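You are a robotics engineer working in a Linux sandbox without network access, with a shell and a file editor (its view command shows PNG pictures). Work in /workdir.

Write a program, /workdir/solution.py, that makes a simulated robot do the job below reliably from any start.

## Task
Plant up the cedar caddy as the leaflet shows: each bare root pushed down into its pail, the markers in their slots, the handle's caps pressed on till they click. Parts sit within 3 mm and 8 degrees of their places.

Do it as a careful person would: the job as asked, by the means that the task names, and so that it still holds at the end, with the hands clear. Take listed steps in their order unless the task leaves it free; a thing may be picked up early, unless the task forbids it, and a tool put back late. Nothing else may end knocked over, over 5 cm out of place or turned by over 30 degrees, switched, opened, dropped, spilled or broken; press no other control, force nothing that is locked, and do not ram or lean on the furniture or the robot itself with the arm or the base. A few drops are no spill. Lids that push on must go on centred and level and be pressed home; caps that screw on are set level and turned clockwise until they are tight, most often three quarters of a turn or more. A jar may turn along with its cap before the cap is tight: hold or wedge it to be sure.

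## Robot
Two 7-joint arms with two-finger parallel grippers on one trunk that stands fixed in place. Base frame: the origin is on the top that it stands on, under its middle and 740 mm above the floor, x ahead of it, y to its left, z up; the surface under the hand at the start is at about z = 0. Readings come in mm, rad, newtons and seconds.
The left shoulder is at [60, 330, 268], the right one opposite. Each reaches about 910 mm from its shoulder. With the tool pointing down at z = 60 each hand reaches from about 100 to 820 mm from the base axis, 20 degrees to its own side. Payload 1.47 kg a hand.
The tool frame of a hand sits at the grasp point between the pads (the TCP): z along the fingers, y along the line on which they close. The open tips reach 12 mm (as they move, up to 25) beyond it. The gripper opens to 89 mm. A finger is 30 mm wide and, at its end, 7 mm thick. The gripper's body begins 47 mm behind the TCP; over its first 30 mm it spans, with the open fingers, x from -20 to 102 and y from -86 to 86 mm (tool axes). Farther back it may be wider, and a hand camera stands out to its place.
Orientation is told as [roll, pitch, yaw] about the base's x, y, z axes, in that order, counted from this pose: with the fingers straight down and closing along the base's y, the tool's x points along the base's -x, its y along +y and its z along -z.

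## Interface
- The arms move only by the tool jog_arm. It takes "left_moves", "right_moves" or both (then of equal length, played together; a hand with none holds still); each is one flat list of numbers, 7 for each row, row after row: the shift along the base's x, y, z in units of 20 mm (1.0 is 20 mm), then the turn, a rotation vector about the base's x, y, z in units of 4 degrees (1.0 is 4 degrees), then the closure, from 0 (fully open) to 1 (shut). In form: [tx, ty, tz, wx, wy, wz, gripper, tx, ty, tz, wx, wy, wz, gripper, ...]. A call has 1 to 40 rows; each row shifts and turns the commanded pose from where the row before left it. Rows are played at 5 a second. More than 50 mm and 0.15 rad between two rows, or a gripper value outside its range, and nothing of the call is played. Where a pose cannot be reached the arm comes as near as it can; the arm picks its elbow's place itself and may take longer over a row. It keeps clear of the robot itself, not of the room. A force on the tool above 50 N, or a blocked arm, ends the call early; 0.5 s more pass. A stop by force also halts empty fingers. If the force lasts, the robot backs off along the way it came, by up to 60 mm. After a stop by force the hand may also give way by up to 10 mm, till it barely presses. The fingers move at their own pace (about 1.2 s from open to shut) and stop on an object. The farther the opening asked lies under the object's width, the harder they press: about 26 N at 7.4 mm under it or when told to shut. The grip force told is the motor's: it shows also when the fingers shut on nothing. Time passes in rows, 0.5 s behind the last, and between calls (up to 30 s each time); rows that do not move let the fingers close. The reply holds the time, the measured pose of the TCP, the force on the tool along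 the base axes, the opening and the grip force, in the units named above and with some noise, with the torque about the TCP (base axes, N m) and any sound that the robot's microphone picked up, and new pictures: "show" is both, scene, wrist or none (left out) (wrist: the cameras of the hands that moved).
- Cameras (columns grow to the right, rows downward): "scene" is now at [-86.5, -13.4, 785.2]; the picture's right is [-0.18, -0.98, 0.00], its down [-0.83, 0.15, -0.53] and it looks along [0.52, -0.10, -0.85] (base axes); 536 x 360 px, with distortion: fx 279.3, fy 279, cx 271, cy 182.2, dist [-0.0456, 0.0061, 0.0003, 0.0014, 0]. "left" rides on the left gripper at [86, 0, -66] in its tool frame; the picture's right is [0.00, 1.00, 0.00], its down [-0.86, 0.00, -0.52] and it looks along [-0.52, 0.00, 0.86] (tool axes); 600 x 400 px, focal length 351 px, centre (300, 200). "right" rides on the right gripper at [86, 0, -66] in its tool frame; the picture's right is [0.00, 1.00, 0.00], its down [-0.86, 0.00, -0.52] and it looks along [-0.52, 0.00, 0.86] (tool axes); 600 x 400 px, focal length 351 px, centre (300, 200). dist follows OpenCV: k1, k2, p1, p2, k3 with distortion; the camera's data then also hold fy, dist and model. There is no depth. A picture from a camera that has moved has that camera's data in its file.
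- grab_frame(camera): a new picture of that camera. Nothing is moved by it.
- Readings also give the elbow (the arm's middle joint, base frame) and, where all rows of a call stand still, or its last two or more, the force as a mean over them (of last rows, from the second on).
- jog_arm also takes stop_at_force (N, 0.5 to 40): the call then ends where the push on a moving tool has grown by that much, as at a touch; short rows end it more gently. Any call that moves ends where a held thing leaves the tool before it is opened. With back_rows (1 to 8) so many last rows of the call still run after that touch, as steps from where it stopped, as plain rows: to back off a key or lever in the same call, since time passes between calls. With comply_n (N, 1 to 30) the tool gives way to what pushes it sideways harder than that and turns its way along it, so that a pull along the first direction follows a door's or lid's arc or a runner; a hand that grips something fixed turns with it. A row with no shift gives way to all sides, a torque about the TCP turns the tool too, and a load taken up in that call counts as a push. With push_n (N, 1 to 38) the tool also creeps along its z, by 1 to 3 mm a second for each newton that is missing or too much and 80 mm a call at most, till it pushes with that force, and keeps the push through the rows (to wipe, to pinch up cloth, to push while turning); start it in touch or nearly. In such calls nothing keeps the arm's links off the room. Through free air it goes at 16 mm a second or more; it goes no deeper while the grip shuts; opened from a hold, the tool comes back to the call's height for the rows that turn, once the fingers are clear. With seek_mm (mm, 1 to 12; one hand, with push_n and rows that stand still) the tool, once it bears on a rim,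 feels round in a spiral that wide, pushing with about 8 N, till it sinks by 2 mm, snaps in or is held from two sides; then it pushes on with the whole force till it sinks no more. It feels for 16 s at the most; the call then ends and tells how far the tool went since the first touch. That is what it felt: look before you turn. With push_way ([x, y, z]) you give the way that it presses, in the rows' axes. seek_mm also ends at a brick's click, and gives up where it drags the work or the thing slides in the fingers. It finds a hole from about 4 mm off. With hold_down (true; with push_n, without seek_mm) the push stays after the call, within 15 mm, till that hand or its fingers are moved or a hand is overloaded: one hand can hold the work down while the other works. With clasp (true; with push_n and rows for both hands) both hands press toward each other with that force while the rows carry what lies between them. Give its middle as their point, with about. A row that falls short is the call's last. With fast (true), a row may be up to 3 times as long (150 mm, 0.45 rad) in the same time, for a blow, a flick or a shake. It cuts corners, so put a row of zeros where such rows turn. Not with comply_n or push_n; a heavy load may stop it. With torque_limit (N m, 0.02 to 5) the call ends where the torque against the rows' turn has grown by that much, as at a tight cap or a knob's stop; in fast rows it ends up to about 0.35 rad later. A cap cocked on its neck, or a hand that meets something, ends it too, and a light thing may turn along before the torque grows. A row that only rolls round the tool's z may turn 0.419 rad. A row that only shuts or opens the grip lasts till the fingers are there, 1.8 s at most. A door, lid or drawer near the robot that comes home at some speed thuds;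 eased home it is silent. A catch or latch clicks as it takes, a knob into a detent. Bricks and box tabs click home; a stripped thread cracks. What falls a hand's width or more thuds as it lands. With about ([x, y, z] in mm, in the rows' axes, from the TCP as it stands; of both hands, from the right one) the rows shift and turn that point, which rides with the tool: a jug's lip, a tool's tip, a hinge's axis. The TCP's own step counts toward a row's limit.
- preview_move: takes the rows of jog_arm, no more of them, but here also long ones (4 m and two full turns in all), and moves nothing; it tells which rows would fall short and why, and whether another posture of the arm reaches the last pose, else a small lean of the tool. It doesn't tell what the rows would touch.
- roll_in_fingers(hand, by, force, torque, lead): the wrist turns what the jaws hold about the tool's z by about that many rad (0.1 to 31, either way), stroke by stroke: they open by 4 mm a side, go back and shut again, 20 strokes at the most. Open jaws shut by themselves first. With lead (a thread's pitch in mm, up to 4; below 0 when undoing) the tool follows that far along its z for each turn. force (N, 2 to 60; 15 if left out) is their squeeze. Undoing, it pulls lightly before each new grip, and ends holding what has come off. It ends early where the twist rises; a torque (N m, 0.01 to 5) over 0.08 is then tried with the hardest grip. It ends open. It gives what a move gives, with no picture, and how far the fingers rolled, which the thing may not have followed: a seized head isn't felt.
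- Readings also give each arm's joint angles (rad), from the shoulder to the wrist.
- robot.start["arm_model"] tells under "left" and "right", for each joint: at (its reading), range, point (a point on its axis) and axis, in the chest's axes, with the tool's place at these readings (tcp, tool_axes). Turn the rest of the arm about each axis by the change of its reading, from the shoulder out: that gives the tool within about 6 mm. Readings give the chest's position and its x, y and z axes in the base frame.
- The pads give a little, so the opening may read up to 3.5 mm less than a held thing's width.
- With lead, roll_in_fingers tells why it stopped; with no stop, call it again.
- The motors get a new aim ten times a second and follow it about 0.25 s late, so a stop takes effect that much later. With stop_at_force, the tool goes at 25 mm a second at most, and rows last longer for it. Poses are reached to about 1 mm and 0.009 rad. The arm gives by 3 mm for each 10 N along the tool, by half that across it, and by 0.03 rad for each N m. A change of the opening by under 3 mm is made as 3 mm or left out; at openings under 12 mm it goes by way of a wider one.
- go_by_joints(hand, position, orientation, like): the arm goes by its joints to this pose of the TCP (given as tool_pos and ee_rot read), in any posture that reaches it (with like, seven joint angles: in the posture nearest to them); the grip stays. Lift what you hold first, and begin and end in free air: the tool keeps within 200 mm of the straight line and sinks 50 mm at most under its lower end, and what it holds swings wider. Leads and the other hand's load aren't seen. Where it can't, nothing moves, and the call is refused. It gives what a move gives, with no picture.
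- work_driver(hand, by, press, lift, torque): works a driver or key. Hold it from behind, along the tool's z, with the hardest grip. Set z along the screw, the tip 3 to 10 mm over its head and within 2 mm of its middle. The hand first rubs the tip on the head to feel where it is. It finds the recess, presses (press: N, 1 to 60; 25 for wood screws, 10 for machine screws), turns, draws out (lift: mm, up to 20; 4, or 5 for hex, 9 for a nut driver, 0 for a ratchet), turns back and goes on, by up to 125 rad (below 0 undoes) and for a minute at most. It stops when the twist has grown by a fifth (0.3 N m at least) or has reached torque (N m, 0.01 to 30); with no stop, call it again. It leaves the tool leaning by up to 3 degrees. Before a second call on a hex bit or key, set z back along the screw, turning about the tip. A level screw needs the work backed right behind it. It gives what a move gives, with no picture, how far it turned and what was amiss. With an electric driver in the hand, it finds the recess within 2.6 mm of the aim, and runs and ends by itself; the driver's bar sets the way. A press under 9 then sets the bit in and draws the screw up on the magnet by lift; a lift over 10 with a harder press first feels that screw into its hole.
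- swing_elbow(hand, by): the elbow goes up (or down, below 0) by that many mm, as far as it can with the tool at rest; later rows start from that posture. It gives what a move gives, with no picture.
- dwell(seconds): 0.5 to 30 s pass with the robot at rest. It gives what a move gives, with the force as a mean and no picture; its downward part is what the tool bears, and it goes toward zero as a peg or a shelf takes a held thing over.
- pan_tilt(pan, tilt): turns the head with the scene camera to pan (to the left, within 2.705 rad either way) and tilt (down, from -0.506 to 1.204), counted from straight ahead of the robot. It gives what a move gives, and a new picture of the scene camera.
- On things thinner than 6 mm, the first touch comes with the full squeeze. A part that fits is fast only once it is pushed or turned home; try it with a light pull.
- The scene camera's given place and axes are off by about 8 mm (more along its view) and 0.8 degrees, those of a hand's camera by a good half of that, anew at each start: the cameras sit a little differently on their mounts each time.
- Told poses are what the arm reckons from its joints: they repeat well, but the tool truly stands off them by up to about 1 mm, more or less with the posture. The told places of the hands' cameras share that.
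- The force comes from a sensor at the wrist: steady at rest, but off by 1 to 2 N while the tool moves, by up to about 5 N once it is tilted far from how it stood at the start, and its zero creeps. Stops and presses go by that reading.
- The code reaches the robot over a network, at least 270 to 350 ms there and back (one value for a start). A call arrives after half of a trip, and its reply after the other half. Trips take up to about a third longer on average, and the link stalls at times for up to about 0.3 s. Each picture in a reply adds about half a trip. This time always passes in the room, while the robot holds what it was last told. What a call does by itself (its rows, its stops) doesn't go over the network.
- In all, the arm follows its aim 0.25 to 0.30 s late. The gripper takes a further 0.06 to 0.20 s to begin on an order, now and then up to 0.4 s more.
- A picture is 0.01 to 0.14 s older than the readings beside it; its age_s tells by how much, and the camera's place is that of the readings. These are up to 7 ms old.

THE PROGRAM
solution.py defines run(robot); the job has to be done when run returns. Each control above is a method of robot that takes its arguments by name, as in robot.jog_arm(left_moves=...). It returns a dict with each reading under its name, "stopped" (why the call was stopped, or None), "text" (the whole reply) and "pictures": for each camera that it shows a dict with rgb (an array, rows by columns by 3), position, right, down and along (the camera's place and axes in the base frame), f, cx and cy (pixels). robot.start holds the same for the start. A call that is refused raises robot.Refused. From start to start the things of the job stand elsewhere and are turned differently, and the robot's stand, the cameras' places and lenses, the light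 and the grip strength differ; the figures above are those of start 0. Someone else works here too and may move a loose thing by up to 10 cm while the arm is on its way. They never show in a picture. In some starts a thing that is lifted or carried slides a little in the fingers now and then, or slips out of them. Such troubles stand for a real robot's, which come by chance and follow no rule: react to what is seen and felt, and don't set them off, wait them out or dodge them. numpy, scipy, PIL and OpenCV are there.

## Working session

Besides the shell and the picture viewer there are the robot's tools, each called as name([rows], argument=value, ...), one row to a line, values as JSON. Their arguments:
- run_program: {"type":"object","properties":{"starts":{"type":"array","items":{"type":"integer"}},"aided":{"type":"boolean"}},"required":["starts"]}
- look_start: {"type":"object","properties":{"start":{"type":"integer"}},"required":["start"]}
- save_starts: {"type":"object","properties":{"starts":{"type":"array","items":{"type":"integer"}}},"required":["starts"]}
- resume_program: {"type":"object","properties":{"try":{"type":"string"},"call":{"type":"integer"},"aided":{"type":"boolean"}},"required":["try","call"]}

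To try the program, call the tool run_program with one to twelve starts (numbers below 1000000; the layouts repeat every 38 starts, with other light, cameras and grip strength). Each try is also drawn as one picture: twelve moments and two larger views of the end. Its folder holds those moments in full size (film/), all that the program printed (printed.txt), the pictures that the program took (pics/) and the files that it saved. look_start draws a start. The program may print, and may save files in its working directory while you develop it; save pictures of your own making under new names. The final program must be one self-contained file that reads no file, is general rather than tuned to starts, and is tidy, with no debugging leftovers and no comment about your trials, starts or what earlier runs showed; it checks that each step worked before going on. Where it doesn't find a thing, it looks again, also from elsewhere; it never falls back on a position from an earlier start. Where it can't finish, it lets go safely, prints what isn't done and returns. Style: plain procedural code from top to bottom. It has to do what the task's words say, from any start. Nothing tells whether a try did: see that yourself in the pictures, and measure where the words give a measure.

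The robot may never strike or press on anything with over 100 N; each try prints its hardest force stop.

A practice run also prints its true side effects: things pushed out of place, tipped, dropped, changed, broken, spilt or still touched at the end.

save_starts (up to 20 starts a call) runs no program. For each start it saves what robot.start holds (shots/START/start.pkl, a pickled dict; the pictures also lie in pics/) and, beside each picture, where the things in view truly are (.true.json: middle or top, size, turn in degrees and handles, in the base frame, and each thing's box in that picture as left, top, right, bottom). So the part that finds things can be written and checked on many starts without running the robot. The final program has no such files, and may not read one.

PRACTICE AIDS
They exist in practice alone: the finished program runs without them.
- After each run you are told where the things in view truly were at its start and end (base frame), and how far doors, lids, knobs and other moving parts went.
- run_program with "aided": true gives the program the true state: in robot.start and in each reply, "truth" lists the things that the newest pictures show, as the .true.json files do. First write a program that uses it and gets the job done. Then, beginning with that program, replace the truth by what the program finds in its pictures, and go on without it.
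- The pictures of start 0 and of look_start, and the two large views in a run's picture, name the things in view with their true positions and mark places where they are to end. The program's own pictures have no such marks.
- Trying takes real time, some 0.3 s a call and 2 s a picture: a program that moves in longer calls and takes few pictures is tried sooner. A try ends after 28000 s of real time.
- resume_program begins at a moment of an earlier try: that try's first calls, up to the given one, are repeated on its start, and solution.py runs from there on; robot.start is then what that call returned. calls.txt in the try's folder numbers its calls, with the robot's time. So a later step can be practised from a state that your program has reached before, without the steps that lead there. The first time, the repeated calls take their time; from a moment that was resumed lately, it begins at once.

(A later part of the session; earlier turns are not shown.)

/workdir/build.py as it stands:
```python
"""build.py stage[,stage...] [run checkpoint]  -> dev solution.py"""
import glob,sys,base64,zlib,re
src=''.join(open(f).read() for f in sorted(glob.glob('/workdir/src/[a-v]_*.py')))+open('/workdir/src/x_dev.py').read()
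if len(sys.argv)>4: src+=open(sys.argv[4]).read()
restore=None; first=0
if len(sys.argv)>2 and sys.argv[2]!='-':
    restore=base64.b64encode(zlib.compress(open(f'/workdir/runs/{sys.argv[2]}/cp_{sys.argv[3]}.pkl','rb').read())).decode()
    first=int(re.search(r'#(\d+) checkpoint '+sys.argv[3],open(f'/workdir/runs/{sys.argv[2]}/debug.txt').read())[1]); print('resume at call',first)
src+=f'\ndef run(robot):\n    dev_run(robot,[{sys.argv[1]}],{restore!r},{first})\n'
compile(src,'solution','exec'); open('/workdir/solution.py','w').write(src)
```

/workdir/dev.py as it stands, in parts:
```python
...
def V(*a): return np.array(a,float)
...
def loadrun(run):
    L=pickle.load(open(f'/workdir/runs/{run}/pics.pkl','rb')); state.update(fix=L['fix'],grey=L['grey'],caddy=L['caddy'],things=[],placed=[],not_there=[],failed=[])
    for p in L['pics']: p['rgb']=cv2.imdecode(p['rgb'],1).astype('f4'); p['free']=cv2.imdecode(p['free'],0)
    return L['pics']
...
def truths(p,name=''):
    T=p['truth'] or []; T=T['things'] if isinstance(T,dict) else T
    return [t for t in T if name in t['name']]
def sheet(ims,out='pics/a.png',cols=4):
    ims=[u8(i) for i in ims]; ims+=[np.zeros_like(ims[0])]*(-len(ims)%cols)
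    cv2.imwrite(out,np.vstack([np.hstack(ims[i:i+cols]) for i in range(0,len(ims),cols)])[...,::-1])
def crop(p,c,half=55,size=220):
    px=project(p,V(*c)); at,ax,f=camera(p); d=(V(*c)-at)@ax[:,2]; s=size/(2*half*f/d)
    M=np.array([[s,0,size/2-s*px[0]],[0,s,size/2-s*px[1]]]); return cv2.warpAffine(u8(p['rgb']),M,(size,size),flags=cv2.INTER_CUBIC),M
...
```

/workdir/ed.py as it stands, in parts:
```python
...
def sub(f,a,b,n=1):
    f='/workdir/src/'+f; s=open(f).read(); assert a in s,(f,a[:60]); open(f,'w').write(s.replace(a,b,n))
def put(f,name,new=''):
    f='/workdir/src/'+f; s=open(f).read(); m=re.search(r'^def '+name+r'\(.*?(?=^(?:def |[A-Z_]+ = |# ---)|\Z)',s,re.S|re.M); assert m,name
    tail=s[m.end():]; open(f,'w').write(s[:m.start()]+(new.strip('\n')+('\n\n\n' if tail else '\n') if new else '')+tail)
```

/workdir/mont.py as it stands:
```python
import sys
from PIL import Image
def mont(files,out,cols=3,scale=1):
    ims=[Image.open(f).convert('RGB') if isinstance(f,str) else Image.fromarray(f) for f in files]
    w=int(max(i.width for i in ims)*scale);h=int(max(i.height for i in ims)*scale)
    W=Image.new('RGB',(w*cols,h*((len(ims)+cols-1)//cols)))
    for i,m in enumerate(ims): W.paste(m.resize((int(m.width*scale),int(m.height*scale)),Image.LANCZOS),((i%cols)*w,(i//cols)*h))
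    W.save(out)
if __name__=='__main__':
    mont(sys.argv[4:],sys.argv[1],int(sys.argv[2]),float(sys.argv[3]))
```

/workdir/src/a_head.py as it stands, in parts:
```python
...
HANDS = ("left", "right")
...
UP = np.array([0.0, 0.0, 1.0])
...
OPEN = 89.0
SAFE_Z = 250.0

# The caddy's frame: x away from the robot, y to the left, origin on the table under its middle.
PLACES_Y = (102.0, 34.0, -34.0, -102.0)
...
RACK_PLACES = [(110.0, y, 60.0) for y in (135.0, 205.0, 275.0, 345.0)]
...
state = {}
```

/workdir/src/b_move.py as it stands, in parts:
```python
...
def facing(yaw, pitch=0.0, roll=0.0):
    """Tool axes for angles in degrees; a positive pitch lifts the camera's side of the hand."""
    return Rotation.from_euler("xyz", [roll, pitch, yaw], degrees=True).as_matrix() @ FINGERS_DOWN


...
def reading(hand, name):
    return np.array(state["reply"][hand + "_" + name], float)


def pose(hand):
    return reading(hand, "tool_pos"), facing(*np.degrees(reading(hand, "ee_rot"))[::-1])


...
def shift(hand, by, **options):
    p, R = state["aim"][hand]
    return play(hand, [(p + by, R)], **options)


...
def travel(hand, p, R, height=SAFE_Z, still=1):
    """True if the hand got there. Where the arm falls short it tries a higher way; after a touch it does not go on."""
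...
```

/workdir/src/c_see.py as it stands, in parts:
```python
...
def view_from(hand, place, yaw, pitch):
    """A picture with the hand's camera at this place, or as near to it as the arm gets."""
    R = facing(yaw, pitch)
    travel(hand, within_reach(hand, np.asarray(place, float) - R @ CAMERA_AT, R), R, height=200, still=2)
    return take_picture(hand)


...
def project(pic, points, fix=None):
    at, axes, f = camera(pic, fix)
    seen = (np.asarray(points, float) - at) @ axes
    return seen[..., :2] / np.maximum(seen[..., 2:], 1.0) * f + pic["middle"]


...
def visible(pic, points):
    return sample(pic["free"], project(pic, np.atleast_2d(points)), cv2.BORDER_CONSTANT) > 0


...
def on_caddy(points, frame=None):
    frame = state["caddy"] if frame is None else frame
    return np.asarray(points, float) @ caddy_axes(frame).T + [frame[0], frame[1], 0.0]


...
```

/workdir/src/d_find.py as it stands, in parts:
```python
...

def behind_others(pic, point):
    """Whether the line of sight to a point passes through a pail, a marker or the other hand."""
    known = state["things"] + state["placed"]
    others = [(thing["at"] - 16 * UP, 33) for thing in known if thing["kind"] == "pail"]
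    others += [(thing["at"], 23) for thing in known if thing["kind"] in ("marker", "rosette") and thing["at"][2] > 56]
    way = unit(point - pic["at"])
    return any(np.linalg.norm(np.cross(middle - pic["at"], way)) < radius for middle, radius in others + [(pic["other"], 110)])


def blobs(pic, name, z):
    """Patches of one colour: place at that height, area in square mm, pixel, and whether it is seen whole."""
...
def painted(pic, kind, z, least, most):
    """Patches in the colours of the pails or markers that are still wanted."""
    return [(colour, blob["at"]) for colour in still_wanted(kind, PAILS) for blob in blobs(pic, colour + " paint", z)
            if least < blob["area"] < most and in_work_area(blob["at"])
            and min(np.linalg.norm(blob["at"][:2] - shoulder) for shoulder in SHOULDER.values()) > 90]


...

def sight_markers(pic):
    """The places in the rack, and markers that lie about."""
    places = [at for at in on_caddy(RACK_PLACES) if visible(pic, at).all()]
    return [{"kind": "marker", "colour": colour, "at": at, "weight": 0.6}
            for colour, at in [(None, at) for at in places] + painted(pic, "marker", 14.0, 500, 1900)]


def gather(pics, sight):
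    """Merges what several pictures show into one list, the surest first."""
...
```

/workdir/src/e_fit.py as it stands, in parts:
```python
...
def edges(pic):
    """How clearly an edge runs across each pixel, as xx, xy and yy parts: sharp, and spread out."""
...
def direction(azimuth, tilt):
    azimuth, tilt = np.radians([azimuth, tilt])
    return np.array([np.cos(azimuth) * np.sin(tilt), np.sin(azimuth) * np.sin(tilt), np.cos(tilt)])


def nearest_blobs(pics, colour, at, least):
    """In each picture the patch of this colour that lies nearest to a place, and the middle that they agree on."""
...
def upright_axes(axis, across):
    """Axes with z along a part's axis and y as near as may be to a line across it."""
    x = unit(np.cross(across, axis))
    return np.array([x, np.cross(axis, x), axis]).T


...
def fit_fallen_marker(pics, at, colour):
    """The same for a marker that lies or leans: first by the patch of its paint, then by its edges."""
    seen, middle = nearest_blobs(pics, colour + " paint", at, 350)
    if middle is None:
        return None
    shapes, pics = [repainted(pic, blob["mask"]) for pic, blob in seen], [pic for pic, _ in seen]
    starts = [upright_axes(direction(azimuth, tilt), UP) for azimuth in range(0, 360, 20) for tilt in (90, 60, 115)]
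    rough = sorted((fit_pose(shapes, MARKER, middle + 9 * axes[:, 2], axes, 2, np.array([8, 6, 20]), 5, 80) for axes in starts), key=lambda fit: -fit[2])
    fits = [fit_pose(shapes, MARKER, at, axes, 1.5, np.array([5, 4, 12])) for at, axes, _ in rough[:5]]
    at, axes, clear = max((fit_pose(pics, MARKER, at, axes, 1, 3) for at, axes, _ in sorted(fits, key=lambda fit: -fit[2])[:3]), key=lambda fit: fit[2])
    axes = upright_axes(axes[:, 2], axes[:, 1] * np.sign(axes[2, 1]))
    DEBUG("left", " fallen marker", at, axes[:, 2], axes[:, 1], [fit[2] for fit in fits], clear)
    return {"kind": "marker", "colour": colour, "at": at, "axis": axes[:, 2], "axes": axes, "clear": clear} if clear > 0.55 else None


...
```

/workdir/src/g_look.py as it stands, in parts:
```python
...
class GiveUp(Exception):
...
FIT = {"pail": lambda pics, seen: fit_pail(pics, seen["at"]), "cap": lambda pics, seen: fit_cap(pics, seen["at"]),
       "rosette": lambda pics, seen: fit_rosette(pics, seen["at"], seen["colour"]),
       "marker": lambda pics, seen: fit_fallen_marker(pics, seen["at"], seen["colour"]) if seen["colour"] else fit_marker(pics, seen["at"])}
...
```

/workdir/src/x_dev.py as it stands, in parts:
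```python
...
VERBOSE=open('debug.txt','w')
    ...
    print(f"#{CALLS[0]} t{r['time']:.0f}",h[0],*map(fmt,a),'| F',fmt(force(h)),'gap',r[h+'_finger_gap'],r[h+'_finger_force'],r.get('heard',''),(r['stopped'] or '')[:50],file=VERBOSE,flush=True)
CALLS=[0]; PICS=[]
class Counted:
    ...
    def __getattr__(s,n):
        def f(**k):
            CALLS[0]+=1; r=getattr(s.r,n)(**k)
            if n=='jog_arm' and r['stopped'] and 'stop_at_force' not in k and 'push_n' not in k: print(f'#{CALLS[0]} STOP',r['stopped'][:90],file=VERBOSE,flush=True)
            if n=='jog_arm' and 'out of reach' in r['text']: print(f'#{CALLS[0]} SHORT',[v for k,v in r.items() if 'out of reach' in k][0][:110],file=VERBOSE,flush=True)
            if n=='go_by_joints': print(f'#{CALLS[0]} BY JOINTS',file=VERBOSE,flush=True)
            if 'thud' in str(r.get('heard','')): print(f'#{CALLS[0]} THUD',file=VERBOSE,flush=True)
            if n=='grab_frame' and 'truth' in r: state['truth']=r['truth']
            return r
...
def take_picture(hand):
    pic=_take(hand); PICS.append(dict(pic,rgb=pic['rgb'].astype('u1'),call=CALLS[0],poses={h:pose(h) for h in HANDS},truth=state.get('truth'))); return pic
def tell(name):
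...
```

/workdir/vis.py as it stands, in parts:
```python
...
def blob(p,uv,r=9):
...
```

```bash
cd /workdir && cat > t_x.py <<'E'
from dev import *
ims=[]
for run,n,at in (('047_start18',263,(512,-57,16)),('047_start18',295,(512,-57,16)),('047_start4',247,(494,-51,26)),('047_start4',279,(494,-51,26))):
    P=loadrun(run); P=[p for p in P if p['call']<=n][-5:]
    print(run,n,[(t['name'],t['centre']) for t in truths(P[-1],'yellow marker')])
    for p in P:
        B=[(b['at'].round(),round(b['area'])) for b in blobs(p,'yellow paint',14.) if np.linalg.norm(b['at']-at)<90]
        px=project(p,V(*at)).astype(int); print('  ',p['at'].round(),B, p['rgb'][px[1],px[0]] if 0<=px[1]<400 and 0<=px[0]<600 else None)
        ims.append(crop(p,at,60,170)[0])
sheet(ims,cols=5)
E
python t_x.py
```

```text
047_start18 263 [('yellow marker', [512.0, -59.0, 18.0])]
   [600.  46. 305.] [(array([517., -60.,  14.]), 1256)] [196. 147.  60.]
   [640. -55. 306.] [(array([496., -60.,  14.]), 528)] [214. 161.  70.]
   [ 600. -156.  305.] [(array([533., -48.,  14.]), 232), (array([533., -74.,  14.]), 267), (array([498., -57.,  14.]), 526)] [207. 157.  71.]
   [490.  32. 305.] [(array([517., -60.,  14.]), 1181)] [206. 155.  56.]
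   [ 490. -141.  305.] [(array([517., -59.,  14.]), 1175)] [210. 158.  60.]
047_start18 295 [('yellow marker', [512.0, -59.0, 18.0])]
   [642.  43. 305.] [(array([537., -72.,  14.]), 131), (array([539., -45.,  14.]), 37), (array([496., -63.,  14.]), 550)] [191. 144.  59.]
   [665. -25. 310.] [(array([495., -61.,  14.]), 531)] [191. 143.  63.]
   [664. -27. 312.] [(array([495., -61.,  14.]), 538)] [192. 146.  62.]
   [531.  29. 305.] [(array([517., -60.,  14.]), 1232)] [225. 169.  63.]
   [ 532. -147.  305.] [(array([517., -59.,  14.]), 1232)] [225. 171.  71.]
047_start4 247 [('yellow marker', [494.0, -51.0, 26.0])]
   [600.  46. 305.] [(array([497., -54.,  14.]), 1319)] [225. 195.  78.]
   [636. -40. 310.] [(array([514., -38.,  14.]), 264), (array([514., -65.,  14.]), 231), (array([478., -52.,  14.]), 615)] [231. 198.  86.]
   [636. -41. 314.] [(array([513., -38.,  14.]), 264), (array([513., -64.,  14.]), 263), (array([477., -52.,  14.]), 614)] [207. 176.  79.]
   [489.  32. 304.] [(array([500., -54.,  14.]), 1210)] [223. 191.  69.]
   [ 489. -142.  306.] [(array([499., -49.,  14.]), 1199)] [244. 208.  78.]
047_start4 279 [('yellow marker', [494.0, -51.0, 26.0])]
   [625.  49. 305.] [(array([496., -54.,  14.]), 1353)] [229. 194.  80.]
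   [658. -27. 310.] [(array([519., -38.,  14.]), 105), (array([518., -65.,  14.]), 110), (array([476., -53.,  14.]), 602)] [213. 181.  77.]
   [658. -27. 314.] [(array([518., -38.,  14.]), 126), (array([518., -65.,  14.]), 117), (array([476., -53.,  14.]), 612)] [233. 199.  85.]
   [514.  35. 304.] [(array([499., -54.,  14.]), 1256)] [232. 199.  77.]
   [ 515. -139.  306.] [(array([499., -49.,  14.]), 1255)] [233. 201.  80.]
```

View /workdir/pics/a.png

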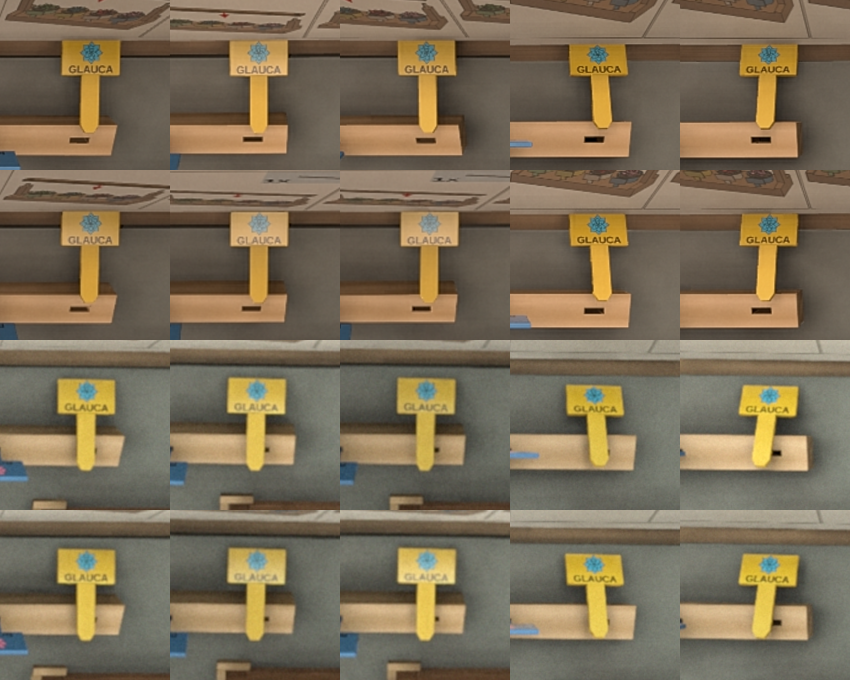

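```bash
cd /workdir && cat > e1.py <<'E'
from ed import *
sub('a_head.py','SAFE_Z = 250.0\n','SAFE_Z = 250.0\nPARKED = [0.17, -0.89, -0.74, 2.2, -0.55, 1.65, 0.6]\n')
put('b_move.py','park','''def wound(hand):
    """Whether the shoulder has turned itself toward its stop."""
    return abs(reading(hand, "joint angles")[0]) > 2.3


def park(hand):
    """Takes a hand out to its own side, where the other cannot meet it, and into an easy posture."""
    side = 1 if hand == "left" else -1
    p, R = np.array([230.0, 600.0 * side, 330.0]), facing(180 + 58 * side)
    if (np.linalg.norm(pose(hand)[0] - p) > 10 and not travel(hand, p, R)) or wound(hand):
        shift(hand, max(380 - pose(hand)[0][2], 0) * UP, step=20)
        state["reply"] = state["robot"].go_by_joints(hand=hand, position=p.tolist(), orientation=[0.0, 0.0, float(np.radians(-122 * side))], like=PARKED)
        state["aim"][hand] = pose(hand)
''')
sub('c_see.py','''    R = facing(yaw, pitch)
    travel(hand, within''','''    R = facing(yaw, pitch)
    if wound(hand):
        park(hand)
    travel(hand, within''')
sub('d_find.py','''def behind_others(pic, point):
    """Whether the line of sight to a point passes through a pail, a marker or the other hand."""
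    known = state["things"] + state["placed"]
''','''def behind_others(pic, point, loose=True):
    """Whether the line of sight to a point passes through a pail, a marker or the other hand."""
    known = state["things"] * loose + state["placed"]
''')
put('d_find.py','sight_markers','''def sight_markers(pic):
    """The places in the rack, and markers that lie or stand about."""
    places = [(None, at) for at in on_caddy(RACK_PLACES) if visible(pic, at).all()]
    strays = [(colour, at) for z in (14.0, 60.0) for colour, at in painted(pic, "marker", z, 500, 1900) if not behind_others(pic, at, False)]
    return [{"kind": "marker", "colour": colour, "at": at, "weight": 0.6} for colour, at in places + strays]
''')
sub('e_fit.py','''    """The same for a marker that lies or leans: first by the patch of its paint, then by its edges."""
    seen, middle = nearest_blobs(pics, colour + " paint", at, 350)
''','''    """The same for a marker that is out of the rack: first by the patch of its paint, then by its edges."""
    areas = sorted([0, 0] + [blob["area"] for _, blob in nearest_blobs(pics, colour + " paint", at, 350)[0]])
    seen, middle = nearest_blobs(pics, colour + " paint", at, max(0.7 * areas[-2], 350))
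''')
sub('e_fit.py','''for tilt in (90, 60, 115)]
''','''for tilt in (90, 60, 115, 25)]
    starts += [upright_axes(UP, direction(azimuth, 90)) for azimuth in range(0, 180, 20)]
''')
sub('x_dev.py',"poses={h:pose(h) for h in HANDS},","poses={h:pose(h) for h in HANDS},q=reading(hand,'joint angles'),")
sub('x_dev.py',"[0][:110],file=VERBOSE","[0][:110],r['left_joint angles' if 'left_moves' in k else 'right_joint angles'],file=VERBOSE")
sub('x_dev.py',"            CALLS[0]+=1; r=","            if CALLS[0]>CAP_CALLS: raise GiveUp('too many calls')\n            CALLS[0]+=1; r=")
sub('x_dev.py',"CALLS=[0]; PICS=[]","CALLS=[0]; PICS=[]; CAP_CALLS=1500")
E
python e1.py; tail -qn1 runs/04[34]_start*/debug.txt | cut -c1-80; cat > t_x.py <<'E'
from dev import *
for run,n,at,col in (('047_start18',263,(474,-55,60),'yellow'),('047_start4',247,(474,-55,60),'yellow'),('047_start14',185,(474,85,60),None),('047_start35',201,(474,185,60),None),('047_start35',211,(474,45,60),None),('047_start4',188,(474,85,60),None),('047_start18',200,(474,85,60),None)):
    P=loadrun(run); P=[p for p in P if p['call']<=n][-5:]
    T=min(truths(P[-1],'marker'),key=lambda t:np.linalg.norm(V(*t['centre'])[:2]-at[:2])); col=T['name'].split()[0]
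    print(run,n,T['name'],T['centre'],T['tilt'])
    for f in gather(P,sight_markers):
        if f['colour']==col and np.linalg.norm(f['at']-at)<130:
            t=time.time(); r=FIT['marker'](P,f); print('   ',f['at'],round(f['weight'],2),r and (r['at']-19*r['axis'],r['axis'],round(r['clear'],2)),round(time.time()-t,1))
E
python t_x.py
```

```text
GIVEUP a marker was not found
#986 checkpoint press_caps
GIVEUP the pails could not all be seated
#1108 checkpoint press_caps
GIVEUP there is no room to take the cap cap
GIVEUP the caps could not both be pressed on
GIVEUP the handle bar does not go on its pegs
GIVEUP the pails could not all be seated
GIVEUP there is no room to take the white pail
GIVEUP the rosettes could not all be planted
GIVEUP the handle bar does not go on its pegs
GIVEUP there is no room to take the green pail
GIVEUP the pails could not all be seated
GIVEUP the caddy's holes and slots could not be measured
GIVEUP a blue rosette was not found
#921 checkpoint press_caps
047_start18 263 yellow marker [512.0, -59.0, 18.0] 115
    [510.36 -59.1   14.  ] 2.46 (array([511.61, -59.19,  17.93]), array([ 0.92,  0.  , -0.39]), np.float64(0.82)) 2.3
    [518.29 -54.61  60.  ] 1.55 (array([511.61, -59.19,  17.93]), array([ 0.92,  0.  , -0.39]), np.float64(0.82)) 2.2
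047_start4 247 yellow marker [494.0, -51.0, 26.0] 121
    [491.95 -52.11  14.  ] 2.41 (array([494.15, -51.37,  24.83]), array([ 0.89, -0.01, -0.46]), np.float64(0.79)) 2.3
    [501.81 -48.59  60.  ] 1.54 (array([494.15, -51.37,  24.83]), array([ 0.89, -0.01, -0.46]), np.float64(0.79)) 2.3
047_start14 185 green marker [470.0, 77.0, 60.0] 0
    [460.63  77.31  60.  ] 1.1 (array([469.14,  77.38,  60.52]), array([0.01, 0.  , 1.  ]), np.float64(0.81)) 2.1
    [429.74  62.35  14.  ] 0.72 (array([469.23,  77.4 ,  60.39]), array([0.01, 0.  , 1.  ]), np.float64(0.81)) 1.6
    [434.5  101.66  14.  ] 0.38 (array([469.  ,  77.4 ,  60.47]), array([0.01, 0.  , 1.  ]), np.float64(0.82)) 1.6
047_start35 201 green marker [480.0, 195.0, 60.0] 0
    [471.44 194.57  60.  ] 1.14 (array([479.55, 194.51,  60.26]), array([-0.  , -0.01,  1.  ]), np.float64(0.81)) 2.3
    [443.81 181.81  14.  ] 0.77 (array([479.44, 194.5 ,  60.26]), array([-0.  , -0.01,  1.  ]), np.float64(0.82)) 1.6
    [448.95 223.12  14.  ] 0.37 (array([479.94, 194.35,  61.02]), array([ 0.  , -0.01,  1.  ]), np.float64(0.81)) 1.6
047_start35 211 yellow marker [518.0, 45.0, 17.0] 77
    [527.21  44.58  14.  ] 1.56 (array([518.92,  44.75,  17.04]), array([0.98, 0.  , 0.2 ]), np.float64(0.84)) 2.3
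    [520.9   45.23  60.  ] 1.07 (array([518.92,  44.75,  17.04]), array([0.98, 0.  , 0.2 ]), np.float64(0.84)) 2.2
047_start4 188 green marker [469.0, 77.0, 60.0] 0
    [460.56  76.73  60.  ] 1.1 (array([469.06,  77.  ,  60.07]), array([0.01, 0.  , 1.  ]), np.float64(0.79)) 2.3
    [430.03  62.04  14.  ] 0.73 (array([469.11,  77.01,  60.39]), array([0.01, 0.01, 1.  ]), np.float64(0.79)) 1.5
    [435.24 102.08  14.  ] 0.38 (array([469.19,  76.9 ,  60.49]), array([ 0.01, -0.01,  1.  ]), np.float64(0.79)) 1.6
047_start18 200 green marker [491.0, 78.0, 27.0] 123
    [497.39  78.01  14.  ] 2.44 (array([491.57,  78.24,  26.89]), array([ 0.85,  0.01, -0.53]), np.float64(0.87)) 3.4
    [506.64  78.84  60.  ] 2.44 (array([491.57,  78.24,  26.89]), array([ 0.85,  0.01, -0.53]), np.float64(0.87)) 3.3
```

```bash
cd /workdir && sed -i 's/CAP_CALLS=1500/CAP_CALLS=1700/' src/x_dev.py && python build.py look_round,seat_pails,plant_rosettes,set_markers,fit_handle,press_caps
```

```text
(no output)
```

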